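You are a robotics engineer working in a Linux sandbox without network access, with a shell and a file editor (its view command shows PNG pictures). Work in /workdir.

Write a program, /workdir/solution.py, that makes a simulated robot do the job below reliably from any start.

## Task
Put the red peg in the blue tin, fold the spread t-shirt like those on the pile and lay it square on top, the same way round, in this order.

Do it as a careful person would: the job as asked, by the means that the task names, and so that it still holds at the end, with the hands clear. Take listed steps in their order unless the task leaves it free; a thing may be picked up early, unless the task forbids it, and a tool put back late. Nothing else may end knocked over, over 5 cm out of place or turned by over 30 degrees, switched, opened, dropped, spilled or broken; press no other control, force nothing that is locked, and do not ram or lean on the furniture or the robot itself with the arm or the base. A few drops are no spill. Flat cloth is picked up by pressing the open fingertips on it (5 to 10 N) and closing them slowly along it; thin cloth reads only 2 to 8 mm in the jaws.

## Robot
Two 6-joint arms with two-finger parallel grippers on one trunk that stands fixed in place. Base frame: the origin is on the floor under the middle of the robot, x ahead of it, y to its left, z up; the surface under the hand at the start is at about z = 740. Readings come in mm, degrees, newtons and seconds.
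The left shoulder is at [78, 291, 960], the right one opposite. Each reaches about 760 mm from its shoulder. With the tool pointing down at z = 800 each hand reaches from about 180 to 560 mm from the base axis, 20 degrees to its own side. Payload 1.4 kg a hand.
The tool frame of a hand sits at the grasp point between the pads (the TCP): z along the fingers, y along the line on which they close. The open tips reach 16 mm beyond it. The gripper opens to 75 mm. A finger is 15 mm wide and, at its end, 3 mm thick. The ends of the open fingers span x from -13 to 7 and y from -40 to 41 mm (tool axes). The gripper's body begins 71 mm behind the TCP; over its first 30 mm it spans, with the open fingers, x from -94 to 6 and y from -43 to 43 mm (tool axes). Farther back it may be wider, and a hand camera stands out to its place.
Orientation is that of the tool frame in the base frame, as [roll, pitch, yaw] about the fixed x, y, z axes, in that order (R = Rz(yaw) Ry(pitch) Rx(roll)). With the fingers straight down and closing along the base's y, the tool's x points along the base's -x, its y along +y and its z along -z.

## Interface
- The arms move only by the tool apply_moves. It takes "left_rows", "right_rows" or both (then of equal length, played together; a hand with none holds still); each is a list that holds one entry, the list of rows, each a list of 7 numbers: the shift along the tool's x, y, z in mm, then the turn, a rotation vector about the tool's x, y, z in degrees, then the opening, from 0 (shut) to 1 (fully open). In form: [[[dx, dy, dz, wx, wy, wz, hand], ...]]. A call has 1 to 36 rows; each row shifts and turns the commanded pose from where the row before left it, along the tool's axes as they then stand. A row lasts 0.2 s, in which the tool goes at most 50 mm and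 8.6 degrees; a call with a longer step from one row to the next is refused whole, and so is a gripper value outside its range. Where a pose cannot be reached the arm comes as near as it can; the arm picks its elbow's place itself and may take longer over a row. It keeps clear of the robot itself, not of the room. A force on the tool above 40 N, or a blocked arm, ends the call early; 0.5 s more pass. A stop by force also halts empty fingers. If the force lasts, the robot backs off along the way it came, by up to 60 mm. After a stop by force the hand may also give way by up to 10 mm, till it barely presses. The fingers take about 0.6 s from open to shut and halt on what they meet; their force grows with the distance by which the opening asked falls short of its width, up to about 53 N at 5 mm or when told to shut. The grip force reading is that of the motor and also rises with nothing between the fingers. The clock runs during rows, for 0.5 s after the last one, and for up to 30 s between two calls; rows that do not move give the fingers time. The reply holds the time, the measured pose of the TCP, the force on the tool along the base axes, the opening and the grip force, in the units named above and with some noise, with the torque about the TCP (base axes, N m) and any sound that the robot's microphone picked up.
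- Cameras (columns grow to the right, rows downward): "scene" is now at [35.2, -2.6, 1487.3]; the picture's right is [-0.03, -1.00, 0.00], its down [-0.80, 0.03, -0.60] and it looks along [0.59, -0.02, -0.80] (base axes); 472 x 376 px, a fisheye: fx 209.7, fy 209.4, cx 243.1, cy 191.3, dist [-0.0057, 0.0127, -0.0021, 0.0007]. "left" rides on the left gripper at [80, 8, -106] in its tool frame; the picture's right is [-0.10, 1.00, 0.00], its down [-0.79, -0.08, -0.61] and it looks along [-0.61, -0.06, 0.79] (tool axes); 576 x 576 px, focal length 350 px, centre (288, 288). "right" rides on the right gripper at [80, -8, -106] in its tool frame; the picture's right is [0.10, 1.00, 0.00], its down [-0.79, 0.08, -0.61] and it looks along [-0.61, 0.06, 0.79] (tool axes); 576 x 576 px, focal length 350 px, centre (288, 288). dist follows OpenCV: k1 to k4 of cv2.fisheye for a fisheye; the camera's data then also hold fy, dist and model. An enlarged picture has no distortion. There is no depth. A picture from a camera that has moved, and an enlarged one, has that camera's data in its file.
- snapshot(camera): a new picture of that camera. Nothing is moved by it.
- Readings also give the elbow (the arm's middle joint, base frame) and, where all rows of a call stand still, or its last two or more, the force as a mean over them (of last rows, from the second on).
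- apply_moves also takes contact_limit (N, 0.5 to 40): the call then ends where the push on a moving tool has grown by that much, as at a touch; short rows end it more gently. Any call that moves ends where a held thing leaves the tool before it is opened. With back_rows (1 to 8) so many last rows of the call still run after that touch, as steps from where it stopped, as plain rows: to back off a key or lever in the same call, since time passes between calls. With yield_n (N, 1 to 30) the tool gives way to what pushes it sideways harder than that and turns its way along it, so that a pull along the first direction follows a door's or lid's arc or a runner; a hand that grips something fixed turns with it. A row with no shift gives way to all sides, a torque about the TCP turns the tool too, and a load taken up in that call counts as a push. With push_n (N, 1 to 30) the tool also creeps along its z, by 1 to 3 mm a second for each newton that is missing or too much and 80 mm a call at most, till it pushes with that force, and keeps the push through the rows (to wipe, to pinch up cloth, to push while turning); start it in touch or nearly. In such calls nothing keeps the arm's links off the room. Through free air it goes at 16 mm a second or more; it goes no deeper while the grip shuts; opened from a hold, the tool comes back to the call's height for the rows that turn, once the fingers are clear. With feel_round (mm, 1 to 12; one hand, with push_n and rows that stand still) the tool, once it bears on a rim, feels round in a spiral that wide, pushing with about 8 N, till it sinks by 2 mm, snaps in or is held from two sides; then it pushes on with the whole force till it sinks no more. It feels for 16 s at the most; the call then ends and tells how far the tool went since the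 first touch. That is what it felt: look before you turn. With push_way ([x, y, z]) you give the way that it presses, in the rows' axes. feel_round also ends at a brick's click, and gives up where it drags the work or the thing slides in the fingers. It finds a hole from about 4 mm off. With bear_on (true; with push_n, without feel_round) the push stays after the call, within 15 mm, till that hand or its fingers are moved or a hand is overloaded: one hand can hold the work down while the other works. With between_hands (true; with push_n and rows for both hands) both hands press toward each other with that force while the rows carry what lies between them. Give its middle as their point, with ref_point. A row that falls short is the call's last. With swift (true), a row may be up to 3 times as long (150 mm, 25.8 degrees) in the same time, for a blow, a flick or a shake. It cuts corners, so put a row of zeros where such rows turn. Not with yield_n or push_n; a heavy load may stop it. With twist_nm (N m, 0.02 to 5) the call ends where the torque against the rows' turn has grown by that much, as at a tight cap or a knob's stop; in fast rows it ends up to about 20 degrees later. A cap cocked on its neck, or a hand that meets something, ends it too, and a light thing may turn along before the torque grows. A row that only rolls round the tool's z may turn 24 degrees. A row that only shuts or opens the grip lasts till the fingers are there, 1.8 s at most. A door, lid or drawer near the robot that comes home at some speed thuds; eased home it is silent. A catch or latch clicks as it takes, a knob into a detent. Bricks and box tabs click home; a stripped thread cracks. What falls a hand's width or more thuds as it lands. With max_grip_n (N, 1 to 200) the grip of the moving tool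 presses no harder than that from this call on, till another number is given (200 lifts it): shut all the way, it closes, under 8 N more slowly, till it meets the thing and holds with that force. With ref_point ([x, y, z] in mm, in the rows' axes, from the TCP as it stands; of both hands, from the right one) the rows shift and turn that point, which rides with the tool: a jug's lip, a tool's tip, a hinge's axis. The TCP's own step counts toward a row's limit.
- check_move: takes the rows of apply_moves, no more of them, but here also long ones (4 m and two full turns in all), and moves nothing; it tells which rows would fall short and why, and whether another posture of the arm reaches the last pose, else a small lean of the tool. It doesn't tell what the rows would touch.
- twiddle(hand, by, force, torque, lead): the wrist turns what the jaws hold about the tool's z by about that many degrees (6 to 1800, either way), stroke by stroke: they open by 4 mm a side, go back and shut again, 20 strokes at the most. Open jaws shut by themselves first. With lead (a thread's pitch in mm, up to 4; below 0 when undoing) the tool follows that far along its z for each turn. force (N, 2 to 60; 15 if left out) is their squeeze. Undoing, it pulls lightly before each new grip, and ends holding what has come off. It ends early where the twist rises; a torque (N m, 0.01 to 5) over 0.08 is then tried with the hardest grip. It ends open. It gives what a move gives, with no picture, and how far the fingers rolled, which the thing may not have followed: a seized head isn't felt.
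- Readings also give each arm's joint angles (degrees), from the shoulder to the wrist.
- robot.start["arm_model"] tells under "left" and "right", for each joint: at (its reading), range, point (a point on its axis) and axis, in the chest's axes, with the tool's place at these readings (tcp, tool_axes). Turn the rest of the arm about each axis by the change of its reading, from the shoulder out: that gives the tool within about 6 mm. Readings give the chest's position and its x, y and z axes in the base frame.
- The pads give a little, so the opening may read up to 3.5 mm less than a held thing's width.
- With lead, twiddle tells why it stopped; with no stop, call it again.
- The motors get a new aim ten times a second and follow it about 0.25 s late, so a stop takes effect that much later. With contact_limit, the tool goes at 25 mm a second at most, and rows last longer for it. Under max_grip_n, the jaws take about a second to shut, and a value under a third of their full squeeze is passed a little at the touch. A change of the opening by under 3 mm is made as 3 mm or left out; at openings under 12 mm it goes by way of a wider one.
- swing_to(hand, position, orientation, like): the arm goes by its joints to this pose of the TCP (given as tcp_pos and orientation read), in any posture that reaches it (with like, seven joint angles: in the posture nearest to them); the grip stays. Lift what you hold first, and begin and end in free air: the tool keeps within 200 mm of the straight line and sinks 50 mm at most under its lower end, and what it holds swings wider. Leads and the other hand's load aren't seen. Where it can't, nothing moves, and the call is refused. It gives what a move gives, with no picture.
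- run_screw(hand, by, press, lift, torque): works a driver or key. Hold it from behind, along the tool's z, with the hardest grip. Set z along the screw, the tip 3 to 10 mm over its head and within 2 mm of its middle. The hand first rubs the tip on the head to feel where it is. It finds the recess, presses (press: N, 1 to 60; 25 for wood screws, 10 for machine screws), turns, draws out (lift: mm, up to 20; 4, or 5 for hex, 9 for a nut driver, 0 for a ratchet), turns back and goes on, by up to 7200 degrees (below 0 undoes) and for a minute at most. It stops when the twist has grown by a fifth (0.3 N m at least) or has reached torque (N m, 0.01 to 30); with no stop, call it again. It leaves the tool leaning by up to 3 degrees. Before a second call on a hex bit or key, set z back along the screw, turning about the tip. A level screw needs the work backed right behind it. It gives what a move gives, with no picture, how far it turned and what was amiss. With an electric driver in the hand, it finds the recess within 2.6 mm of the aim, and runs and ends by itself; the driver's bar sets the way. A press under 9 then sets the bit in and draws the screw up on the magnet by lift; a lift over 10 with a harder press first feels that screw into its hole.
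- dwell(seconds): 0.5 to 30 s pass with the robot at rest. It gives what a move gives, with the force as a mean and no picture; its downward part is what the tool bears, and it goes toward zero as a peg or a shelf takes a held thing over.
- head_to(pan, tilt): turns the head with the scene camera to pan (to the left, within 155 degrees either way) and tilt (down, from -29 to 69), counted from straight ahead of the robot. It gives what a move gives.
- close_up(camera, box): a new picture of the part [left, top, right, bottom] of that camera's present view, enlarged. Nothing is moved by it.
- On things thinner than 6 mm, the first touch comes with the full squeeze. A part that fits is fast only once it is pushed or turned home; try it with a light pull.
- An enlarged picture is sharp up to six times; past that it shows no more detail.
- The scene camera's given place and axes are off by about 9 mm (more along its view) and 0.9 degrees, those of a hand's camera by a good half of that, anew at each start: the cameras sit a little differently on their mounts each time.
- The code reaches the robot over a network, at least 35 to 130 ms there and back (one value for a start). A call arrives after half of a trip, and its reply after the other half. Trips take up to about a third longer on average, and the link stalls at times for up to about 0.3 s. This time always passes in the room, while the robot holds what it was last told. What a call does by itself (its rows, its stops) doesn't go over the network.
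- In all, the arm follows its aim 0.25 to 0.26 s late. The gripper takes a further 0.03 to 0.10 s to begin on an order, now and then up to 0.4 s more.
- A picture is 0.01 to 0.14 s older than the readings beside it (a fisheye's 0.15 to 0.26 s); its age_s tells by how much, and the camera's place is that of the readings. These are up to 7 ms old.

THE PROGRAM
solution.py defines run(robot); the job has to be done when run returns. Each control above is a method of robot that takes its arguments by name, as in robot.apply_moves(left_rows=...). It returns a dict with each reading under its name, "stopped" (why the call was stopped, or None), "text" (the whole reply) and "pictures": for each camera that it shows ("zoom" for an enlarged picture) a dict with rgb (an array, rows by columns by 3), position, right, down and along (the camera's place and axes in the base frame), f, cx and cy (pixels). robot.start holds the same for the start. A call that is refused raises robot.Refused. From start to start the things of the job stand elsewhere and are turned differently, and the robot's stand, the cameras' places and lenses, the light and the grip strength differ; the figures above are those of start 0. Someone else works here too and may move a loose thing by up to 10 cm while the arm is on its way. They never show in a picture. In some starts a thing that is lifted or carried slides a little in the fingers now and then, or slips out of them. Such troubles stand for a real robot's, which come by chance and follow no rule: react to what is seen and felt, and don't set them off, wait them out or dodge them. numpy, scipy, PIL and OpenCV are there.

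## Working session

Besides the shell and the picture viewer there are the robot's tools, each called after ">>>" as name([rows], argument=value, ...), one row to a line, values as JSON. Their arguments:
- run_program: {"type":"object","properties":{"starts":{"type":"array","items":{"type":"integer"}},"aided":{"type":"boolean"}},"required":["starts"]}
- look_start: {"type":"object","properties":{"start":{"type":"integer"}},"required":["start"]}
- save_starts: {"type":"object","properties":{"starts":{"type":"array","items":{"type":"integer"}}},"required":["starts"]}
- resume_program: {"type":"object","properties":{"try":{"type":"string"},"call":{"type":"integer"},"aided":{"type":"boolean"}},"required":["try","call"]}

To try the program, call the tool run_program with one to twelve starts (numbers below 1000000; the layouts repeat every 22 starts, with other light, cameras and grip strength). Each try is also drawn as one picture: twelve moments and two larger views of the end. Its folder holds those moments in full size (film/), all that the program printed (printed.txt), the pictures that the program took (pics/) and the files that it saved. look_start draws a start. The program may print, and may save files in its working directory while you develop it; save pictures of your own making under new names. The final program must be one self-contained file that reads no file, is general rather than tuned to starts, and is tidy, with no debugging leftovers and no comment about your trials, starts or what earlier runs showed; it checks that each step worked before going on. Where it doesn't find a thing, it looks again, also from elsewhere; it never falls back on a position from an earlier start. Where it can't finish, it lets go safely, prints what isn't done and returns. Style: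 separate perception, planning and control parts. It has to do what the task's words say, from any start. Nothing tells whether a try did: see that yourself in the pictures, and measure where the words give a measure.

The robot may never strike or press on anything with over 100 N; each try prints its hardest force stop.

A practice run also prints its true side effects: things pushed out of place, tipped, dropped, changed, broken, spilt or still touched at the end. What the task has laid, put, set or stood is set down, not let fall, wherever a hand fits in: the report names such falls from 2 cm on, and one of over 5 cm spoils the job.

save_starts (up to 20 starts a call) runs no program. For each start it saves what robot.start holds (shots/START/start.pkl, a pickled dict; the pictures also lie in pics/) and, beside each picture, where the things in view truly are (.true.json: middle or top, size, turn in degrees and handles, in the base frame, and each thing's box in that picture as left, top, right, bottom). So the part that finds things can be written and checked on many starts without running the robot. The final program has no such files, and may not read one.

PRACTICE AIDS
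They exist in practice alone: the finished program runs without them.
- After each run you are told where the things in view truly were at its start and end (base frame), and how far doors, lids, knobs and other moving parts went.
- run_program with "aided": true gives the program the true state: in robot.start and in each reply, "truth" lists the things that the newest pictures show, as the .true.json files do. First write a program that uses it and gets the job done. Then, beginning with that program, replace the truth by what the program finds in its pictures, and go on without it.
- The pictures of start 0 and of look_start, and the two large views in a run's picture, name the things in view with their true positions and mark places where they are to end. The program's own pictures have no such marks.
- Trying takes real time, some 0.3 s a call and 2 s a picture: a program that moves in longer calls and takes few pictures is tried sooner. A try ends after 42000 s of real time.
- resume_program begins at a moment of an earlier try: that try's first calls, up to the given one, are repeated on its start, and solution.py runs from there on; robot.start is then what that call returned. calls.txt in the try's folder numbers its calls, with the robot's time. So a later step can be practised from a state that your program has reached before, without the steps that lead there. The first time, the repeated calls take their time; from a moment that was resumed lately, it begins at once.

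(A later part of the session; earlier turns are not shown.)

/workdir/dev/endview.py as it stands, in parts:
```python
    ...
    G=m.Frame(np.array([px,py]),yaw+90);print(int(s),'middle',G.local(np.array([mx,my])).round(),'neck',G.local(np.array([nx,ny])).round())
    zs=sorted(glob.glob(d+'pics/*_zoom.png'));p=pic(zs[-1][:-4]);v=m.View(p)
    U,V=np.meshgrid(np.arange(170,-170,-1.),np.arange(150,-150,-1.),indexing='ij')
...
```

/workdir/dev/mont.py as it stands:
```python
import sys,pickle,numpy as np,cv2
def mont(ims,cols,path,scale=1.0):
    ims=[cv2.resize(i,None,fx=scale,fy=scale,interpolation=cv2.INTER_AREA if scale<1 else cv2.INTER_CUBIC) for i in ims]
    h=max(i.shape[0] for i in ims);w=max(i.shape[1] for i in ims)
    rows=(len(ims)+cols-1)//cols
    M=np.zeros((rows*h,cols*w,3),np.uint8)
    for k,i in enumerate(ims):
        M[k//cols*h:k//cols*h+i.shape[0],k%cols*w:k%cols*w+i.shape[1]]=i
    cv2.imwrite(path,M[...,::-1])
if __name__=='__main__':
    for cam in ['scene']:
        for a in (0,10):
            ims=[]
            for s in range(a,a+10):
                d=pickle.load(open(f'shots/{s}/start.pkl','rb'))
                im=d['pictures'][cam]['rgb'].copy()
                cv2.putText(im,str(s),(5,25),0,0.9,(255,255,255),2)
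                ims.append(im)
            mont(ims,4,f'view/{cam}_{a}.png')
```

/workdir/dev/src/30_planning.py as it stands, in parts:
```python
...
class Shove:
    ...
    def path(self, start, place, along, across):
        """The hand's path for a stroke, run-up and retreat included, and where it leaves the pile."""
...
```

View /workdir/view/m.png

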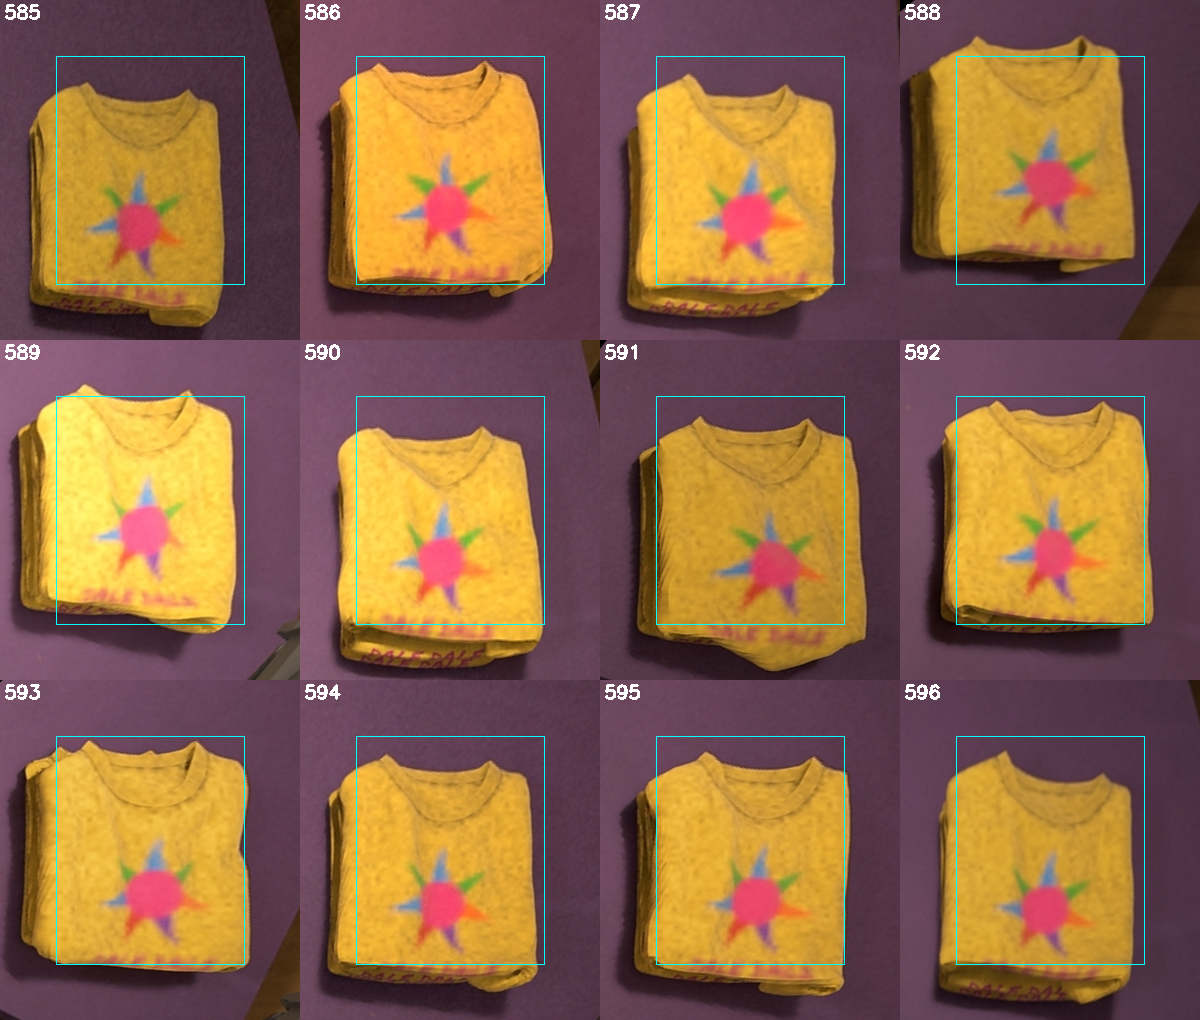

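```bash
cd /workdir; cat dev/t15.py; ls runs/045_start591/pics | tail -30; grep -n "close_up\|snapshot" runs/045_start591/calls.txt | tail -22 | cut -c1-140; cat dev/harness.py | head -120
```

```text
"""how far the cloth reaches beyond the pile's lower end, seen on the level of the pile's top"""
import sys,glob,re,os,numpy as np,cv2,pickle
sys.path.insert(0,'/workdir/dev')
from harness import *
from mont import mont
m=load();ims=[]
for d in sorted(glob.glob('runs/%s_*'%sys.argv[1])):
    L=open(d+'/log.txt').read().splitlines();held=glob.glob(d+'/held*.png');W=[l.split()[-1] for l in L if ' wider ' in l]
    j=pickle.load(open(glob.glob(d+'/ck_smoothlaid*')[0],'rb'));F=j.pile.frame.moved(j.pile.length/2)
    T=[t for t in j.rig.reading['truth'] if 'folded' in t['name'] and 'centre' in t and t['centre'][2]>765]
    G=m.Frame(np.array(T[0]['centre'][:2]),T[0]['yaw']+90) if T else F
    P={int(os.path.basename(f)[:3]):f for f in glob.glob(d+'/pics/*.png')}
    H=[P[n] for n in sorted(P) if 'zoom' in P[n] and 'zoom' in P.get(n+1,'') and 'scene' in P.get(n+2,'')][-len(held)-1:];out=[]
    U,V=np.meshgrid(np.arange(-50,-170,-.6),np.arange(30,-130,-.6),indexing='ij')
    for k,f in enumerate(H):
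        p=pic(f[:-4]);v=j.eyes.corrected(m.View(p));uv=np.float32(v.pixels(G.point(U,V,784))-.5)
        c=cv2.remap(np.float32(m.grown(m.shrunk(v.cloth,3),3)),uv,None,1)>.5;n,lab=cv2.connectedComponents(np.uint8(c));c=lab==np.argmax(np.bincount(lab[c]))
        out.append('%.0f'%(-114.5-U[c&(V<-10)].min()))
    im=cv2.remap(p['rgb'],uv,None,1)
    for u,col in ((-114.5,(0,255,255)),(-129.5,(255,255,255))): cv2.line(im,(0,int((-50-u)/.6)),(400,int((-50-u)/.6)),col)
    cv2.putText(im,d[6:8]+'.'+d[-3:]+' '+out[-1],(2,195),0,.5,(255,255,255),1);ims.append(im)
    print(d[6:8],d[-3:],'T' if T else '-','bare',out[0],'lays',*out[1:-2],'end',*out[-2:],W if '042' in d else '')
mont(ims,6,'view/m.png',0.9)
167_zoom.json
167_zoom.png
175_zoom.json
175_zoom.png
183_zoom.json
183_zoom.png
184_zoom.json
184_zoom.png
185_zoom.json
185_zoom.png
186_zoom.json
186_zoom.png
194_zoom.json
194_zoom.png
206_zoom.json
206_zoom.png
215_zoom.json
215_zoom.png
224_zoom.json
224_zoom.png
247_zoom.json
247_zoom.png
248_zoom.json
248_zoom.png
255_zoom.json
255_zoom.png
263_zoom.json
263_zoom.png
271_zoom.json
271_zoom.png
113:113 150.7 s snapshot
115:115 152.9 s close_up
116:116 153.0 s close_up
117:117 153.1 s close_up
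124:124 173.1 s close_up
133:133 195.5 s close_up
134:134 195.7 s close_up
141:141 210.1 s close_up
148:148 224.1 s close_up
155:155 235.9 s close_up
156:156 236.1 s close_up
157:157 236.2 s close_up
158:158 236.3 s close_up
165:165 250.6 s close_up
175:175 282.3 s close_up
183:183 298.8 s close_up
191:191 315.7 s close_up
212:212 354.4 s close_up
213:213 354.5 s close_up
220:220 369.4 s close_up
227:227 383.1 s close_up
234:234 394.9 s close_up
"""development wrapper: loads src/*.py, logs to a file, keeps checkpoints"""
import glob,os,pickle,time,sys,types,traceback,numpy as np,cv2
np.set_printoptions(precision=1,suppress=True,linewidth=220,legacy='1.25')
def load():
    m=types.ModuleType('prog');sys.modules['prog']=m
    src=''.join(open(f).read() for f in sorted(glob.glob('/workdir/dev/src/*.py')))
    exec(compile(src,'prog','exec'),m.__dict__);m.T0=time.time();m.JOB=None;m.REC=[];m.NP=0
    import linecache;linecache.cache['prog']=(len(src),None,src.splitlines(True),'prog')
    def fmt(a):
        if isinstance(a,dict): return '{'+' '.join(f'{k[0]}:{fmt(v)}' for k,v in a.items())+'}'
        if isinstance(a,(tuple,list)): return '('+' '.join(fmt(v) for v in a)+')'
        if isinstance(a,(float,np.floating)): return '%.2f'%a if abs(a)<3 else '%.1f'%a
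        return str(a)
    def note(*a):
        with open('log.txt','a') as f: f.write('t=%s w=%.0f '%(m.JOB.rig.reading['clock'] if m.JOB else '',time.time()-m.T0)+' '.join(fmt(v) for v in a)+'\n')
    def peek(job,frame,flat=False,size=270,ratio=.6,name=None,z=748.,slab=None):
        if getattr(m,'DRY',0): return
        u,v=np.meshgrid([-size,size],[-size*ratio,size*ratio]);P=frame.point(u.ravel(),v.ravel(),z)
        if not flat: P=np.r_[P,frame.point(np.array([-size,size]),np.zeros(2),1050)]
        view=job.eyes.scene(P,0);m.NP+=1;rgb=m.LAST
        if flat:
            U,V=np.meshgrid(np.arange(size,-size,-1.),np.arange(size*ratio,-size*ratio,-1.),indexing='ij')
            uv=np.float32(view.pixels(frame.point(U,V,z))-.5);rgb=cv2.remap(rgb,uv[...,0],uv[...,1],cv2.INTER_LINEAR)
            for k in range(-5,6):
                a=int(size+k*50);b=int(size*ratio+k*50);cv2.line(rgb,(0,a),(8,a),(255,255,255));cv2.line(rgb,(b,0),(b,8),(255,255,255))
            if slab is not None:
                c=frame.local(m.slab_corners(slab));cv2.polylines(rgb,[np.int32(np.c_[size*ratio-c[:,1],size-c[:,0]])],True,(0,255,255))
        cv2.imwrite((name or 'peek%02d'%m.NP)+'.png',rgb[...,::-1])
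    def truth(job):
        if getattr(m,'DRY',0) or 'truth' not in job.rig.reading: return ''
        return sorted([(*t['centre'],t['yaw']+90) for t in job.rig.call('snapshot',camera='scene').get('truth',[]) if 'folded' in t['name'] and 'centre' in t],key=lambda t:-t[2])
    m.truth=truth
    def true_packet(job):
        T=job.rig.call('snapshot',camera='scene')['truth'];p=max([t for t in T if 'folded' in t['name'] and 'centre' in t],key=lambda t:t['centre'][2],default=None)
        if p and p['centre'][2]>765: m.TP=m.Frame(np.array(p['centre'][:2]),p['yaw']+90)
        G=getattr(m,'TP',None) or job.pile.frame.moved(job.pile.length/2)
        for t in T:
            if t['name']=='yellow t-shirt':
                c=G.local(np.array(t['corners']));c=c[np.argsort(np.arctan2(c[:,1],c[:,0]))]
                note('TRUE' if hasattr(m,'TP') else 'TRUE?','neck',G.local(np.array(t['neck'])).round().astype(int).tolist(),'NR FR FL NL',c.round().astype(int).tolist(),'own',G.local(np.array(t['own_corners'])).round().astype(int).tolist(),int(t['top_z']),t['lies_open'])
    m.true_packet=true_packet
    def inspect(job,name='above'):
        if getattr(m,'DRY',0): return
        rig,pile=job.rig,job.pile;F=pile.frame.moved(pile.length/2);z=pile.top+18
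        if 'truth' in rig.reading: true_packet(job)
        if not getattr(m,'MOSAIC',0): return
        U,V=np.meshgrid(np.arange(160,-160,-1.),np.arange(144,-144,-1.),indexing='ij');P=F.point(U,V,z);acc=np.zeros(U.shape+(3,));W=np.zeros(U.shape)+1e-30
        for u,v in ((-70,0),(30,-60),(130,0),(30,60)):
            try: rig.travel({'right':m.lookout(job.arms['right'],F.point(u,v,z),250)},75)
            except m.Trouble: continue
            view=job.eyes.hand('right');uv=np.float32(view.pixels(P)-.5);rgb=cv2.remap(m.LAST,uv[...,0],uv[...,1],cv2.INTER_LINEAR)*1.
            ok=(uv.min(-1)>0)&(uv.max(-1)<575)&((uv[...,1]<255)|(abs(uv[...,0]-300)<45)&(uv[...,1]<330));w=ok*np.exp(-((U-u)**2+(V-v)**2)/1500)
            rgb*=200/max(np.percentile(rgb[ok&(abs(U)<100)&(abs(V)<80)][:,0],60),20);acc+=rgb*w[...,None];W+=w
        job.hands.park('right');rgb=np.uint8(np.clip(acc/W[...,None],0,255));c=F.local(m.slab_corners(pile._replace(frame=F.moved(-114.5),length=229,width=189)))
        for a in c: cv2.drawMarker(rgb,(int(144-a[1]),int(160-a[0])),(0,255,255),cv2.MARKER_CROSS,30)
        cv2.imwrite(name+'.png',rgb[...,::-1])
    m.inspect=inspect
    play=m.Rig.play
    def played(self,aims,*a,**k):
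        try: play(self,aims,*a,**k)
        except m.Trouble:
            note('STOP',{h:(self.pose(h).tip,self.reading[h+'_contact_force']) for h in aims});raise
        if not getattr(m,'DRY',0):
            with open('track.txt','a') as f:
                for h in aims: print(int(h=='left'),self.reading['clock'],*np.round(np.r_[self.arms[h].solve(self.command[h])[0],self.joints(h),self.sense[h],self.arms[h].loads(self.joints(h)),self.gap(h)],2),file=f)
    m.Rig.play=played
    call=m.Rig.call
    def logged(self,name,**k):
        t,c=time.time(),self.reading['clock'];r=call(self,name,**k)
        if not getattr(m,'DRY',0):
            extra=[l for l in r['text'].splitlines() if not l.startswith(('left_','right_','clock','chest','head '))]
            with open('calls.log','a') as f: f.write('%s t=%.1f dt=%.1f real=%.0f rows=%s %s\n'%(name,self.reading['clock'],self.reading['clock']-c,time.time()-t,[len(v[0]) for a,v in k.items() if a.endswith('_rows')],' | '.join(extra)[:400]))
        return r
    m.Rig.call=logged
    init=m.View.__init__
    def keep(self,pic): m.LAST=pic['rgb'];init(self,pic)
    m.View.__init__=keep
    m.note=note;m.peek=peek;m.record=lambda *a:(m.REC.append(a),pickle.dump(m.REC,open('rec.pkl','wb')))
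    return m
def key(r): return (r['clock'],tuple(r['left_tcp_pos']),tuple(r['right_tcp_pos']))
def save(m,job,name):
    job.rig.call('dwell',seconds=.5)
    r=job.rig.robot;job.rig.robot=None;rd=job.rig.reading;job.rig.reading={k:v for k,v in rd.items() if k!='pictures'}
    pickle.dump(job,open(f'ck_{name}_{rd["clock"]}.pkl','wb'));job.rig.robot=r;m.note('checkpoint',name)
def begin(m,robot):
    if robot.start['clock']<.5: m.JOB=m.Job(robot);return m.JOB,None
    best=None
    for f in glob.glob('/workdir/runs/*/ck_*.pkl'):
        if abs(float(f.split('_')[-1][:-4])-robot.start['clock'])>1.5: continue
        j=pickle.load(open(f,"rb"));d=sum(np.abs(np.subtract(j.rig.reading[h+'_joint angles'],robot.start[h+'_joint angles'])).sum() for h in m.HANDS)+abs(j.rig.reading['clock']-robot.start['clock'])
        if best is None or d<best[0]: best=(d,j,f)
    d,j,f=best;j.rig.robot=robot;j.rig.reading=robot.start;m.JOB=j;m.note('resumed',f,d)
    return j,f.split('_')[-2]
def steps(m,robot,names):
    job,done=begin(m,robot)
    try:
        for n in names[[x.replace('_','') for x in names].index(done)+1 if done else 0:]:
            if n=='check_laid':
                try: job.check_laid()
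                except m.Trouble as t: m.note('TROUBLE',t)
            else: job.persist(getattr(job,n),3)
            save(m,job,n.replace('_',''))
    except Exception as e:
        m.note(traceback.format_exc());print('FAILED',repr(e)[:300])
ALL=['get_ready','peg_to_tin','fold_half','fetch_pile','fold_sides','smooth_laid','check_laid','return_pile']
def start_number():
    import re;return int(re.search(r'start(\d+)',os.getcwd()).group(1))
def pic(f):
    import json;d=json.load(open(f+'.json'));d['rgb']=cv2.imread(f+'.png')[...,::-1].copy();return d
class DryRobot:
    """kinematic stand-in: the joints are where they are aimed; every picture is the given one"""
    def __init__(s,m,job,picture): s.m,s.job,s.pic,s.n,s.rows=m,job,picture,0,0
    def __getattr__(s,name):
        def call(**k):
            s.n+=1;s.rows+=max([len(v[0]) for a,v in k.items() if a.endswith('_rows') and isinstance(v,list)]+[0])
            return dict(text='',stopped=None,pictures={c:s.pic for c in ('zoom','scene','left','right')})
        return call
def dry_job(m,ck,picture):
    m.Slab.__new__.__defaults__=(0,)
    j=pickle.load(open(glob.glob(ck)[0],'rb'));j.rig.robot=DryRobot(m,j,pic(picture));m.JOB=j;m.DRY=1
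```

```bash
cd /workdir; cat > dev/t16.py <<'E'
"""raw zoom pictures of unaided runs from the first laying to the check"""
import sys,glob,os,numpy as np,cv2
sys.path.insert(0,'/workdir/dev')
from mont import mont
ims=[]
for s in sys.argv[2:]:
    d='runs/%s_start%s/'%(sys.argv[1],s)
    C=[l.split() for l in open(d+'calls.txt')];C=[c for c in C if len(c)>3 and c[3]=='close_up'];Z=sorted(glob.glob(d+'pics/*_zoom.png'))
    print(s,len(C),len(Z),[(c[0],c[1]) for c in C[-14:]])
    t=[float(c[1]) for c in C];k=max(i for i in range(3,len(t)) if t[i]-t[i-3]<1)
    row=[];i=k+2
    while i<len(Z) and len(row)<5:
        im=cv2.imread(Z[i])[...,::-1];h,w=im.shape[:2];f=260/max(h,w);im=cv2.resize(im,None,fx=f,fy=f,interpolation=cv2.INTER_AREA)
        o=np.zeros((260,260,3),np.uint8);o[:im.shape[0],:im.shape[1]]=im;cv2.putText(o,'%s %.0f'%(s,t[i]),(4,16),0,.5,(255,255,255),1);row.append(o)
        if i+1<len(t) and t[i+1]-t[i]<1: break
        i+=1
    ims+=row+[row[0]*0]*(5-len(row))
mont(ims,5,'view/m.png',1.0)
E
python3 dev/t16.py 045 591 585 594 595
```

```text
591 26 26 [('148', '224.1'), ('155', '235.9'), ('156', '236.1'), ('157', '236.2'), ('158', '236.3'), ('165', '250.6'), ('175', '282.3'), ('183', '298.8'), ('191', '315.7'), ('212', '354.4'), ('213', '354.5'), ('220', '369.4'), ('227', '383.1'), ('234', '394.9')]
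585 28 28 [('153', '246.6'), ('154', '246.8'), ('155', '247.0'), ('162', '262.2'), ('171', '289.2'), ('179', '306.5'), ('187', '323.9'), ('215', '383.2'), ('216', '383.4'), ('223', '399.3'), ('230', '414.5'), ('237', '428.5'), ('244', '440.9'), ('251', '453.8')]
594 24 24 [('130', '188.4'), ('137', '202.0'), ('144', '216.4'), ('151', '228.8'), ('152', '228.9'), ('153', '229.1'), ('154', '229.2'), ('159', '241.9'), ('168', '268.2'), ('189', '308.1'), ('190', '308.2'), ('197', '324.4'), ('204', '338.8'), ('211', '350.6')]
595 28 28 [('160', '242.2'), ('167', '257.0'), ('174', '269.2'), ('175', '269.4'), ('176', '269.5'), ('177', '269.6'), ('182', '282.0'), ('192', '309.9'), ('213', '350.1'), ('214', '350.2'), ('221', '364.9'), ('228', '379.3'), ('235', '391.7'), ('242', '404.5')]
```

View /workdir/view/m.png

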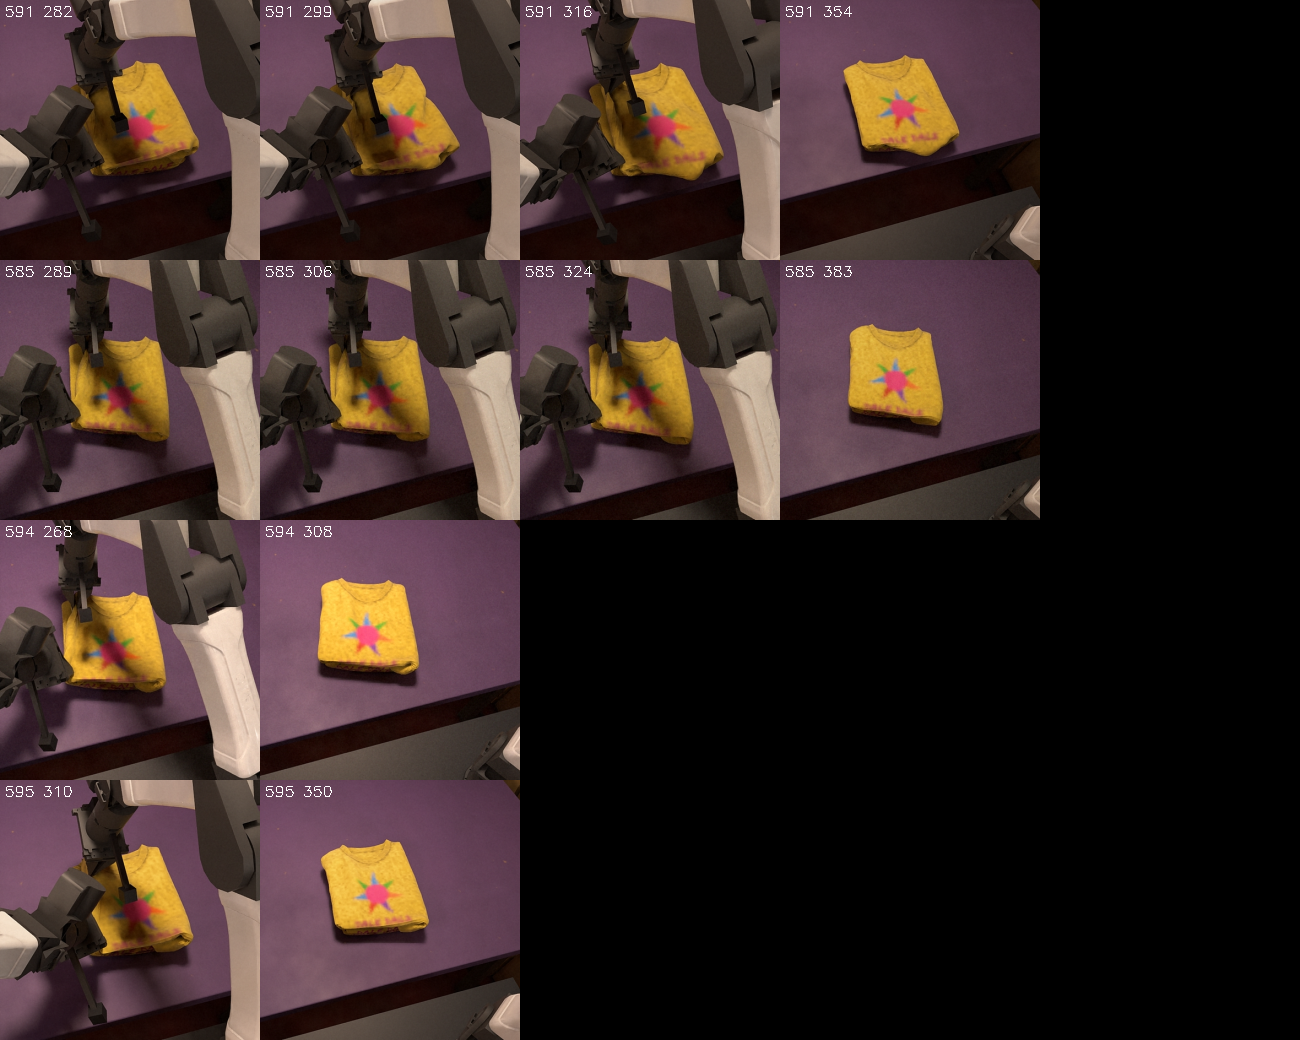

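```bash
cd /workdir; d=runs/045_start591; sed -n 160,200p $d/calls.txt | cut -c1-200; python3 - <<'E'
import glob,cv2,sys
sys.path.insert(0,'dev')
from mont import mont
Z=sorted(glob.glob('runs/045_start591/pics/*_zoom.png'))[-9:-4]
ims=[cv2.imread(z)[...,::-1] for z in Z];print([i.shape for i in ims],Z)
ims=[cv2.resize(i[i.shape[0]//6:i.shape[0]*5//6,i.shape[1]//6:i.shape[1]*5//6],(440,440)) for i in ims]
mont(ims,3,'view/m.png',1.0)
E
sed -n 150,358p dev/src/40_control.py
```

```text
160 247.3 s apply_moves
161 248.2 s apply_moves
162 249.0 s apply_moves
163 249.7 s apply_moves
164 250.6 s apply_moves
165 250.6 s close_up
166 252.1 s apply_moves
167 265.4 s apply_moves
168 273.2 s apply_moves
169 274.1 s apply_moves
170 275.3 s apply_moves
171 276.6 s apply_moves
172 278.6 s apply_moves
173 281.1 s apply_moves
174 282.3 s apply_moves
175 282.3 s close_up
176 288.9 s apply_moves
177 290.4 s apply_moves
178 291.9 s apply_moves
179 293.1 s apply_moves
180 295.3 s apply_moves
181 297.6 s apply_moves
182 298.8 s apply_moves
183 298.8 s close_up
184 305.5 s apply_moves
185 306.8 s apply_moves
186 308.4 s apply_moves
187 309.7 s apply_moves
188 311.7 s apply_moves
189 314.3 s apply_moves
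190 315.6 s apply_moves
191 315.7 s close_up
192 316.9 s apply_moves
193 318.0 s apply_moves
194 322.1 s apply_moves
195 324.5 s apply_moves
196 325.6 s apply_moves
197 326.8 s apply_moves
198 330.5 s apply_moves
199 335.1 s apply_moves
200 336.4 s apply_moves
[(472, 472, 3), (472, 472, 3), (472, 472, 3), (472, 472, 3), (472, 472, 3)] ['runs/045_start591/pics/194_zoom.png', 'runs/045_start591/pics/206_zoom.png', 'runs/045_start591/pics/215_zoom.png', 'runs/045_start591/pics/224_zoom.png', 'runs/045_start591/pics/247_zoom.png']
                tip=at_height(path.tip, np.maximum(path.tip[:, 2], floor))))[0]
        self.play(aims, opening, **options)

    def settle(self, hands, tolerance=2.0):
        """Nudge free hands until their fingertips are over the places aimed at."""
        goals = {hand: self.aim[hand] for hand in hands}
        nudges = {hand: np.zeros(6) for hand in hands}
        for _ in range(3):
            off = [hand for hand in hands
                   if norm((self.pose(hand).tip - self.arms[hand].pose(goals[hand]).tip)[:2]) > tolerance]
            if not off:
                break
            for hand in off:
                nudges[hand] += 0.8 * (goals[hand] - self.true_joints(hand))
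            self.play({hand: (goals[hand] + nudges[hand])[None] for hand in off})


class Hands:
    """The moves by which the hands come to their work, hold cloth and leave it."""

    HOVER = 25.0            # the fingertips' height over a place before they go down on it
    PRESS_DEPTH = 11.0      # aiming so far under the cloth presses on it with 5 to 10 N

    def __init__(self, rig):
        self.rig, self.arms = rig, rig.arms

    def park(self, *hands):
        self.rig.travel({hand: park_pose(self.arms[hand]) for hand in hands or HANDS})

    def withdraw(self, hands=HANDS):
        """Lift hands clear and park them afresh, wherever a move has left them."""
        rig = self.rig
        for hand in hands:
            with suppress(Trouble):
                if rig.aimed(hand).tip[2] < PLATFORM_Z:
                    rig.travel({hand: above(self.arms[hand], rig.aimed(hand), 85)}, rows=3)
        for hand in hands:
            with suppress(Trouble):
                self.park(hand)
            rig.anchor(hand, park_pose(self.arms[hand]))

    def lower(self, hand, pose, height):
        """Come down on a pose from so high; tells how far something holds the hand up."""
        self.rig.travel({hand: raised(pose, height)})
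        self.rig.settle([hand])
        self.rig.shift({hand: -height * UP}, 4)
        return self.rig.held_up(hand)

    def hover(self, paths, opening):
        """Bring the open fingertips just over the starts of these paths, one hand after the other."""
        starts = {hand: part(path, 0) for hand, path in paths.items()}
        for hand in sorted(starts, reverse=True):
            self.rig.travel({hand: above(self.arms[hand], starts[hand], 65)}, opening, max_grip_n=200)
        self.rig.travel({hand: above(self.arms[hand], pose, self.HOVER) for hand, pose in starts.items()})
        self.rig.settle(list(paths))

    def press(self, paths, depth):
        self.rig.travel({hand: raised(part(path, 0), -depth) for hand, path in paths.items()}, rows=3)
        note("pressed", {hand: (self.rig.pose(hand).tip - self.rig.aimed(hand).tip, self.rig.reading[hand + "_contact_force"][2]) for hand in paths})

    def gather(self, paths, opening, depth):
        """Close the pressing fingertips slowly, and lift the cloth as far as the paths' third rows."""
        closing = np.r_[np.arange(opening - 9, 0, -9), np.zeros(4)]
        moves = {hand: part(path, np.r_[np.zeros(len(closing), int), 1, 2]) for hand, path in paths.items()}
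        for move in moves.values():
            move.tip[:-2, 2] -= depth + np.linspace(0.3, 2.1, len(closing))
        self.rig.follow(moves, np.r_[closing, 0, 0])
        note("pinched", {hand: (self.rig.pose(hand).tip - self.rig.aimed(hand).tip, self.rig.gap(hand)) for hand in paths})

    def pinch(self, fold, wanted_gaps):
        """Pinch the cloth. A hand that gets too little smooths its pleat out and presses harder."""
        paths = fold.paths
        for attempt in range(3):
            depth = self.PRESS_DEPTH + 3 * attempt
            if attempt:
                self.press(paths, depth)
                self.rig.shift({hand: 0 * UP for hand in paths}, 6, np.linspace(0, fold.opening, 7)[1:])
                self.press(paths, -self.HOVER)
            self.press(paths, depth)
            try:
                self.gather(paths, fold.opening, depth)
            except Slip:        # a pleat may lose touch with the pads as it buckles up
                note("SLIP in gather", [self.rig.gap(hand) for hand in HANDS])
                self.gather(paths, 0, depth)
            paths = {hand: fold.paths[hand] for hand in self.lacking(wanted_gaps) if hand in paths}
            if not paths:
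                return
        raise Trouble("the fingers do not get enough of the cloth")

    def lacking(self, wanted_gaps):
        """The hands whose jaws read less than they should."""
        return [hand for hand in HANDS if self.rig.gap(hand) < wanted_gaps[hand]]

    @contextmanager
    def holding(self, fold, wanted_gaps):
        """Pinch the cloth for a fold; if anything goes wrong while it is held, lay it back."""
        try:
            self.pinch(fold, wanted_gaps)
            yield
        except MISHAPS:
            with suppress(Trouble):
                self.go_back(fold, 0)
            self.let_go(HANDS)
            raise

    def carry(self, fold, start=3):
        """Follow a fold's paths from this row on; at each stop make up for how far the hands stray."""
        trims = {hand: np.zeros((2, 3)) for hand in HANDS}
        for first, last in zip((start, *fold.stops), (*fold.stops, None)):
            if self.lacking(ONE_LAYER):
                raise Trouble("the cloth has left the fingers")
            moves = {hand: part(path, np.s_[first:last]) for hand, path in fold.paths.items()}
            ramp = np.minimum(np.arange(1, len(moves["left"].tip) + 1) / 2, 1)[:, None]
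            self.rig.follow({hand: move._replace(tip=move.tip + trims[hand][0] + ramp * trims[hand][1])
                             for hand, move in moves.items()})
            line = unit(moves["right"].tip[-1] - moves["left"].tip[-1])
            for hand, move in moves.items():
                stray = np.clip(move.tip[-1] - self.rig.pose(hand).tip, -12, 12)
                trims[hand] = np.array([trims[hand].sum(0), 0.8 * (stray - line * dot(stray, line))])
            note("carried", {hand: (self.rig.pose(hand).tip - move.tip[-1], self.rig.gap(hand)) for hand, move in moves.items()})

    def go_back(self, fold, row):
        """Go back along a fold's paths as far as this row."""
        now = np.argmin(sum(norm(path.tip - self.rig.aimed(hand).tip) for hand, path in fold.paths.items()))
        self.rig.follow({hand: part(path, np.r_[now:row:-1, row]) for hand, path in fold.paths.items()})

    def let_go(self, hands, away=0 * UP):
        """Open the fingers a little, draw them out of the cloth, ending so far aside, and park."""
        self.rig.shift({hand: 1.2 * UP for hand in hands}, 3, 20)
        moves, shares = {}, np.array([[0.3], [0.65], [1.0]])
        for hand in hands:
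            pose = self.rig.aimed(hand)
            tips = pose.tip + shares * (away - 30 * pose.axes[:, 2]) + shares ** 2 * 25 * UP
            moves[hand] = Pose(tips, np.stack([pose.axes] * len(tips)))
        try:
            self.rig.follow(moves)
            self.park(*hands)
        except Trouble:
            note("TROUBLE in let_go")
            self.withdraw(hands)

    def pat(self, hand, poses):
        """Press lightly on one place after the other, straight down, and park."""
        for pose in poses:
            over = {hand: above(self.arms[hand], pose, 65)}
            self.rig.travel(over, FULL_OPENING)
            self.rig.travel({hand: pose}, rows=4)
            note("press", self.rig.reading["right_contact_force"][2], self.rig.held_up(hand))
            self.rig.travel(over, rows=3)
        self.park(hand)

    def stroke(self, hand, path):
        """Come down beside the pile with shut fingers, feel for the table, push along the path and park."""
        rig, arm, start = self.rig, self.arms[hand], part(path, 0)
        rig.travel({hand: above(arm, start, 85)}, 0)
        rig.travel({hand: start._replace(tip=at_height(start.tip, TABLE_Z + 15))}, rows=4)
        rig.shift({hand: -16 * UP}, 4)
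        felt = rig.pose(hand).tip[2] - TABLE_Z
        note("beside", felt)
        if felt > 15:
            raise Trouble("the fingers met something beside the pile")
        path = raised(path, felt)
        rig.follow({hand: path})
        rig.travel({hand: above(arm, part(path, -1), 85)}, rows=3)
        self.park(hand)


class Eyes:
    """Takes pictures and places their cameras where the calibration found them."""

    def __init__(self, rig):
        self.rig = rig
        self.scene_error = np.zeros(6)
        self.shifts = {hand: np.zeros(3) for hand in HANDS}
        self.mounts = {hand: np.eye(3) for hand in HANDS}
        self.fisheye = None

    def aim_head(self, pan, tilt):
        self.rig.call("head_to", pan=pan, tilt=tilt)
        self.fisheye = self.rig.call("snapshot", camera="scene")["pictures"]["scene"]

    def scene(self, points, margin=8):
        """An enlarged view of the part of the scene that holds these points."""
        pixels = fisheye_pixels(self.fisheye, points)
        middle, half = (pixels.max(0) + pixels.min(0)) / 2, np.ptp(pixels, axis=0).max() / 2 + margin
        size = np.array(self.fisheye["rgb"].shape[1::-1])
        box = np.r_[np.clip(middle - max(half, 30), 0, size), np.clip(middle + max(half, 30), 0, size)]
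        reply = self.rig.call("close_up", camera="scene", box=box.astype(int).tolist())
        return self.corrected(View(reply["pictures"]["zoom"]))

    def corrected(self, view):
        view.origin = view.origin + self.scene_error[:3]
        view.axes = turn(self.scene_error[3:]) @ view.axes
        return view

    def shot(self, hand):
        """A hand's picture with its camera as given."""
        view = View(self.rig.call("snapshot", camera=hand)["pictures"][hand])
        joints = self.rig.joints(hand)
        read = self.rig.arms[hand].pose(joints)
        return Shot(joints, (view.origin - read.tip) @ read.axes, read.axes.T @ view.axes, view)

    def hand(self, hand):
        shot, pose = self.shot(hand), self.rig.pose(hand)
        axes = pose.axes @ self.mounts[hand]
        shot.view.origin = pose.tip + axes @ (shot.origin + self.shifts[hand])
        shot.view.axes = axes @ shot.axes
        return shot.view
```

View /workdir/view/m.png

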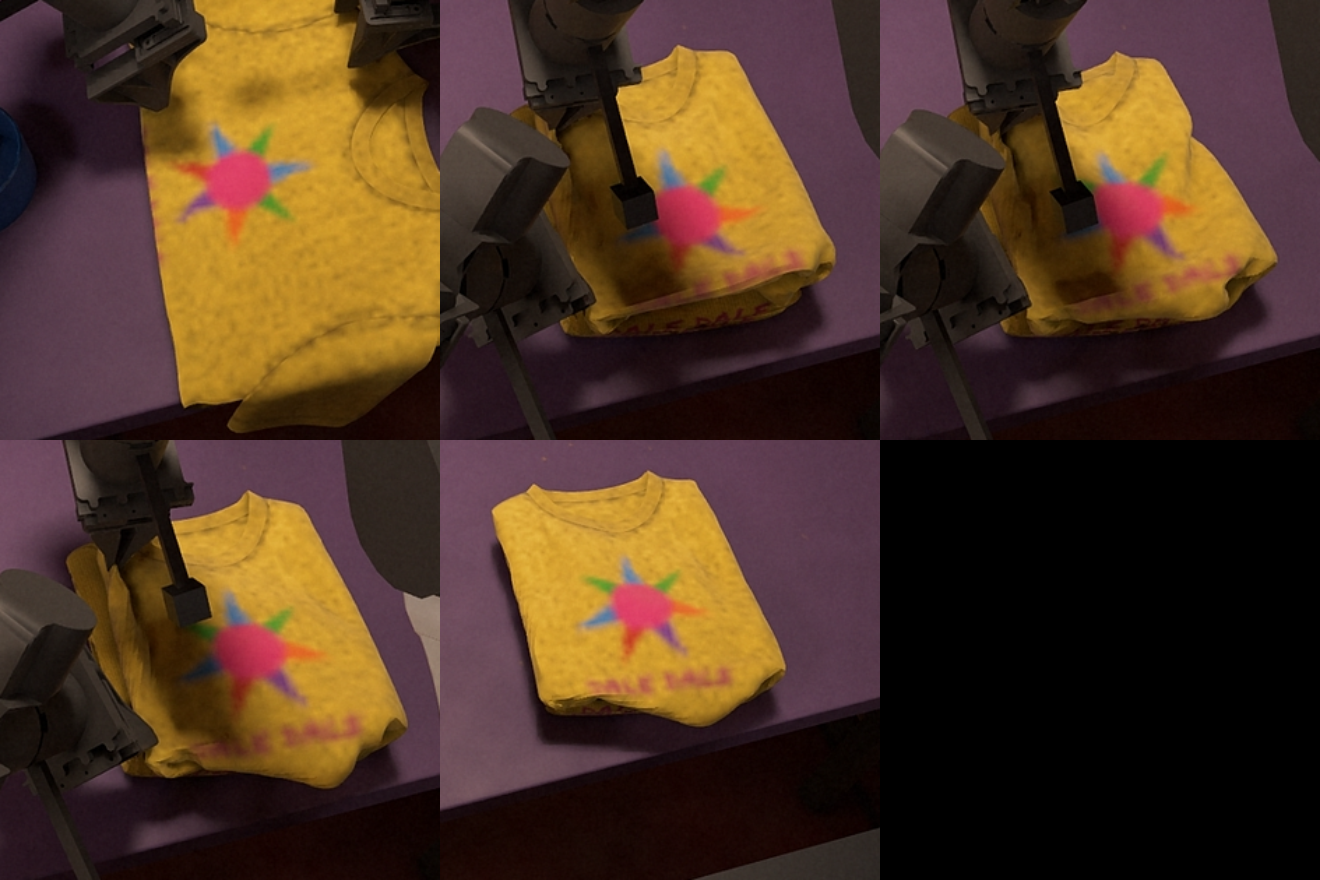

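```bash
cd /workdir; sed -n 1,135p dev/src/30_planning.py; sed -n 1,150p dev/src/40_control.py
```

```text
# ======================================================================
# Planning
# ======================================================================

PITCHES, ROLLS = np.arange(-35.0, 56, 5), np.arange(-75.0, 76, 5)
# Balls round the parts of a hand behind its fingers: place from the fingertips, and radius.
HAND_BALLS = np.array([[77, 0, -122, 25], [-15, 25, -102, 25], [-15, -25, -102, 25],
                       [-75, 25, -102, 25], [-75, -25, -102, 25], [-47, 0, -170, 45.0]])
# The same for its lowest parts: the camera's underside and the open fingers.
LOW_BALLS = np.array([[77, 0, -122, 12], [-3, 36, -45, 16], [-3, -36, -45, 16],
                      [-3, 45, -80, 20], [-3, -45, -80, 20.0]])
LINK_RADII = np.array([42.0, 38, 44, 38, 38, 50, 60, 46, 42, 42])   # from the wrist to the shoulder
PLATFORM_X, PLATFORM_Z = 162.0, 895.0       # its front and its top
LEVEL = 0.5         # a give in roll that keeps both fingertips on the cloth

Room = namedtuple("Room", "table near_edge tin pile")   # the table and the pile as outlines
# The opening before the pinch, both hands' paths, and the rows at which they pause.
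Fold = namedtuple("Fold", "opening paths stops")


def excess(value):
    return np.maximum(value, 0) ** 2


def hand_balls(pose, parts=HAND_BALLS):
    return pose.tip[..., None, :] + parts[:, :3] @ inverse(pose.axes)


def platform_gap(pose):
    """How far a hand stays from the platform that carries the arms."""
    balls = hand_balls(pose)
    return np.min(np.maximum(balls[..., 0] - PLATFORM_X, balls[..., 2] - PLATFORM_Z) - HAND_BALLS[:, 3], -1)


def tin_gap(pose, tin):
    """How far a hand with open fingers stays from the tin."""
    balls = hand_balls(pose, LOW_BALLS)
    beside, over = norm(balls[..., :2] - tin.centre) - tin.radius, balls[..., 2] - TABLE_Z - tin.height
    return np.min(np.maximum(beside, over) - LOW_BALLS[:, 3], -1)


def arm_balls(arm, joints):
    """The middles of balls round a hand and its arm."""
    pose, pivots, hinges = arm.chain(joints)
    shoulder, elbow, knuckle, wrist = (pivots[..., i, None, :] for i in (1, 2, 3, 4))
    shares = np.arange(4)[:, None] / 4
    return np.concatenate([hand_balls(pose), wrist, wrist + 35 * hinges[..., 4, None, :],
                           knuckle + shares * (elbow - knuckle), elbow + shares * (shoulder - elbow)], -2)


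def arms_gap(first, second):
    """How far the balls round two arms stay from each other."""
    radii, gap = np.r_[HAND_BALLS[:, 3], LINK_RADII], np.inf
    first, second = np.float32(first), np.float32(second)
    for i, radius in enumerate(radii):
        offset = first - second[..., i, None, :]
        gap = np.minimum(gap, np.min(np.sqrt(np.einsum("...i,...i", offset, offset)) - radii, -1) - radius)
    return gap


def lean_costs(arm, tips, yaws, pitch=(10, 25), roll=(0, 40), floor=TABLE_Z, other=None, tin=None):
    """How awkward each lean of the hand is at each place.

    Pitch and roll each hold the wished angle and the give round it; other holds the
    balls round the other arm at each place, where that comes close.
    """
    def column(value):
        return np.broadcast_to(value, len(tips))[:, None, None]

    leans = hand_axes(0, PITCHES[:, None], ROLLS)
    pose = Pose(tips[:, None, None], turn(column(yaws)[..., None] * UP) @ leans)
    joints, margin = arm.solve(pose)
    lowest = np.min(hand_balls(Pose(np.zeros(3), leans))[..., 2] - HAND_BALLS[:, 3], -1)
    close = 0 if other is None else excess((35 - arms_gap(arm_balls(arm, joints), other[:, None, None])) / 6)
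    if tin is not None:
        close = close + excess((12 - tin_gap(pose, tin)) / 7)
    return (((PITCHES[:, None] - column(pitch[0])) / column(pitch[1])) ** 2 + close
            + ((ROLLS - column(roll[0])) / column(roll[1])) ** 2
            + excess((9 - margin) / 2) + excess((22 - platform_gap(pose)) / 4)
            + excess((column(floor) + 25 - column(tips[:, 2]) - lowest) / 4))


def strain(arm, tips, yaws, **wishes):
    """How awkward each of these places is at its best lean."""
    return lean_costs(arm, tips, yaws, **wishes).min((1, 2))


def paired_strain(arms, ways):
    """The same for both hands at once, the right arm keeping clear of the left."""
    left = ways["left"]
    costs = lean_costs(arms["left"], **left).reshape(len(left["tips"]), -1)
    i, j = np.divmod(costs.argmin(1), len(ROLLS))
    joints = arms["left"].solve(Pose(left["tips"], hand_axes(left["yaws"], PITCHES[i], ROLLS[j])))[0]
    return costs.min(1) + strain(arms["right"], other=arm_balls(arms["left"], joints), **ways["right"])


def hand_path(arm, tips, yaws, stiffness=(0.03, 0.004), **wishes):
    """Poses along the places that stay in reach and change their lean gently."""
    costs = lean_costs(arm, tips, yaws, **wishes)
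    pitch_step = stiffness[0] * (PITCHES[:, None] - PITCHES) ** 2
    roll_step = stiffness[1] * (ROLLS[:, None] - ROLLS) ** 2
    for i in range(len(costs) - 2, -1, -1):
        ahead = np.min(costs[i + 1][None] + pitch_step[..., None], 1)
        costs[i] += np.min(ahead[:, None] + roll_step, 2)
    leans, step = [], 0
    for cost in costs:
        i, j = np.unravel_index(np.argmin(cost + step), cost.shape)
        leans.append((PITCHES[i], ROLLS[j]))
        step = pitch_step[i][:, None] + roll_step[j]
    leans = np.array(leans)
    smooth = np.r_[leans[:1], gaussian_filter1d(leans, 1.0, axis=0, mode="nearest")[1:-1], leans[1:][-1:]]
    margins = [arm.solve(Pose(tips, hand_axes(yaws, *option.T)))[1] for option in (smooth, leans)]
    leans = np.where((margins[0] < np.minimum(margins[1], 4))[:, None], leans, smooth)
    return Pose(tips, hand_axes(yaws, *leans.T))


def paired_paths(arms, ways):
    """Paths of both hands that keep the arms apart; a way holds the arguments of hand_path."""
    paths, other = {}, None
    for hand in ("left", "right", "left"):
        paths[hand] = hand_path(arms[hand], other=other, **ways[hand])
        other = arm_balls(arms[hand], arms[hand].solve(paths[hand])[0])
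    return paths


def part(path, index):
    return Pose(path.tip[index], path.axes[index])


def hand_pose(arm, tip, yaw, **wishes):
    return part(hand_path(arm, np.array([tip], float), np.array([yaw], float), **wishes), 0)


def raised(pose, by):

# ======================================================================
# Control
# ======================================================================

# The least that the jaws read with a pleat of the spread shirt, and with one of both hem and chest.
ONE_LAYER = {"left": 1.0, "right": 1.0}
ALL_LAYERS = {"left": 3.2, "right": 3.9}


class Rig:
    """Moves the hands along paths of true poses, making up for the joints' errors."""

    # How far a joint trails its command: so many degrees, and more for each N m of load.
    DRAG = np.array([0.2, 0.1, 0.1, 0.7, 0.35, 1.4])
    DRAG_PER_LOAD = np.array([0.0, 0.12, 0.12, 0.6, 0.0, 0.0])

    def __init__(self, robot):
        self.robot, self.reading = robot, robot.start
        self.arms = {hand: Arm(robot.start, hand) for hand in HANDS}
        self.aim = {hand: self.joints(hand) for hand in HANDS}      # true joint angles
        self.command = {hand: self.arms[hand].pose(self.aim[hand]) for hand in HANDS}
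        self.sense = {hand: np.zeros(6) for hand in HANDS}          # of each joint's last motion
        self.opening = {hand: min(self.gap(hand), FULL_OPENING) for hand in HANDS}

    def call(self, name, **arguments):
        try:
            reply = getattr(self.robot, name)(**arguments)
        except self.robot.Refused as refusal:
            raise Trouble(f"the robot refused {name}: {refusal}") from refusal
        if "left_tcp_pos" in reply:
            self.reading = reply
        return reply

    def joints(self, hand):
        return np.array(self.reading[hand + "_joint angles"], float)[Arm.USED]

    def true_joints(self, hand):
        return self.joints(hand) + self.arms[hand].error(self.joints(hand))

    def pose(self, hand):
        return self.arms[hand].pose(self.true_joints(hand))

    def aimed(self, hand):
        return self.arms[hand].pose(self.aim[hand])

    def held_up(self, hand):
        """How far the fingertips stand above their aim."""
        return self.pose(hand).tip[2] - self.aimed(hand).tip[2]

    def gap(self, hand):
        return self.reading[hand + "_finger_gap"]

    def anchor(self, hand, pose=None):
        """Send a free hand to an absolute pose, after which its command is known exactly."""
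        arm = self.arms[hand]
        aim = self.aim[hand] if pose is None else arm.solve(pose)[0]
        joints = aim - arm.error(aim)
        command = arm.pose(joints)
        self.call("swing_to", hand=hand, like=np.insert(joints, 2, 0).tolist(),
                  position=(command.tip - command.axes @ FINGERTIPS).tolist(),
                  orientation=Rotation.from_matrix(command.axes).as_euler("xyz", degrees=True).tolist())
        self.sense[hand] = np.clip((joints - self.joints(hand)) / self.drag(hand, aim), -1, 1)
        self.aim[hand], self.command[hand] = aim, command

    def drag(self, hand, joints):
        return self.DRAG + self.DRAG_PER_LOAD * abs(self.arms[hand].loads(joints))

    def commands(self, hand, aims):
        """The joint commands that bring an arm to these true angles, one after the other."""
        arm, sense, senses = self.arms[hand], self.sense[hand], []
        for step in np.diff(aims, axis=0, prepend=self.aim[hand][None]):
            sense = np.clip(sense + step / 0.25, -1, 1)
            senses.append(sense)
        joints = aims - arm.error(aims) + np.array(senses) * self.drag(hand, aims)
        return np.clip(joints, arm.limits[:, 0], arm.limits[:, 1]), sense

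    def rows(self, aims, openings):
        """Rows for joint paths of equal length, split where a step would be too long."""
        paths, senses, pieces = {}, {}, 1
        for hand, path in aims.items():
            joints, senses[hand] = self.commands(hand, path)
            joints = np.r_[[self.arms[hand].solve(self.command[hand])[0]], joints]
            pose = self.arms[hand].pose(joints)
            shift = norm(np.diff(pose.tip, axis=0))
            twist = norm(turn_vector(inverse(pose.axes[:-1]) @ pose.axes[1:]))
            pieces = np.maximum(pieces, np.ceil(np.maximum(shift / 45, twist / 8.2))).astype(int)
            paths[hand] = np.c_[joints, np.r_[self.opening[hand], openings[hand]]]
        marks = np.concatenate([i + np.arange(1, n + 1) / n for i, n in enumerate(pieces)])
        rows, ends = {}, {}
        for hand, path in paths.items():
            path = np.stack([np.interp(marks, np.arange(len(path)), c) for c in path.T], 1)
            pose, last = self.arms[hand].pose(path[:, :6]), self.command[hand]
            axes = np.r_[[last.axes], pose.axes]
            centres = np.r_[[last.tip], pose.tip] - axes @ FINGERTIPS
            back = inverse(axes[:-1])
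            rows[hand] = np.c_[apply(back, np.diff(centres, axis=0)), turn_vector(back @ axes[1:]),
                               np.clip(path[:, 6] / FULL_OPENING, 0, 1)]
            ends[hand] = Pose(pose.tip[-1], pose.axes[-1]), senses[hand]
        return rows, ends

    def play(self, aims, opening=None, **options):
        """Run the arms through true joint angles, a row each; opening in mm, one or one a row."""
        count = len(next(iter(aims.values())))
        openings = {hand: np.broadcast_to(self.opening[hand] if opening is None else opening, count)
                    for hand in aims}
        rows, ends = self.rows(aims, openings)
        for first in range(0, len(next(iter(rows.values()))), 36):
            reply = self.call("apply_moves", **options, **{
                hand + "_rows": [part[first:first + 36].tolist()] for hand, part in rows.items()})
            short = [line for line in reply["text"].splitlines() if "out of reach" in line]
            if reply["stopped"] or short:
                for hand in aims:
                    self.aim[hand] = self.true_joints(hand)
                    self.command[hand] = self.arms[hand].pose(self.joints(hand))
                reason = reply["stopped"] or short[0]
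                raise (Slip if "left the tool" in reason else Trouble)("a move ended early: " + reason)
        for hand in aims:
            self.command[hand], self.sense[hand] = ends[hand]
            self.aim[hand], self.opening[hand] = aims[hand][-1], openings[hand][-1]

    def solve(self, paths):
        aims = {}
        for hand, path in paths.items():
            aims[hand], margin = self.arms[hand].reach(path)
            if np.min(margin) < -5:
                raise Trouble(f"the {hand} hand cannot reach where it should go")
        return aims

    def follow(self, paths, opening=None, **options):
        self.play(self.solve(paths), opening, **options)

    def shift(self, offsets, rows, opening=None, **options):
        """Move hands straight by these offsets in so many rows."""
        shares = np.arange(1, rows + 1)[:, None] / rows
        poses = {hand: self.aimed(hand) for hand in offsets}
        self.follow({hand: Pose(pose.tip + shares * offsets[hand], np.stack([pose.axes] * rows))
                     for hand, pose in poses.items()}, opening, **options)

    def travel(self, goals, opening=None, rows=2, **options):
        """Move hands to poses in so many rows or more, never lower than the start or the goal."""
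        ends = self.solve(goals)
        rows = max(rows, *(int(np.ceil(abs(end - self.aim[hand]).max() / 6)) for hand, end in ends.items()))
        shares = np.arange(1, rows + 1)[:, None] / rows
        aims = {}
        for hand, end in ends.items():
            path = self.arms[hand].pose(self.aim[hand] + shares * (end - self.aim[hand]))
            floor = min(self.aimed(hand).tip[2], goals[hand].tip[2])
            aims[hand] = self.arms[hand].solve(path._replace(
                tip=at_height(path.tip, np.maximum(path.tip[:, 2], floor))))[0]
```

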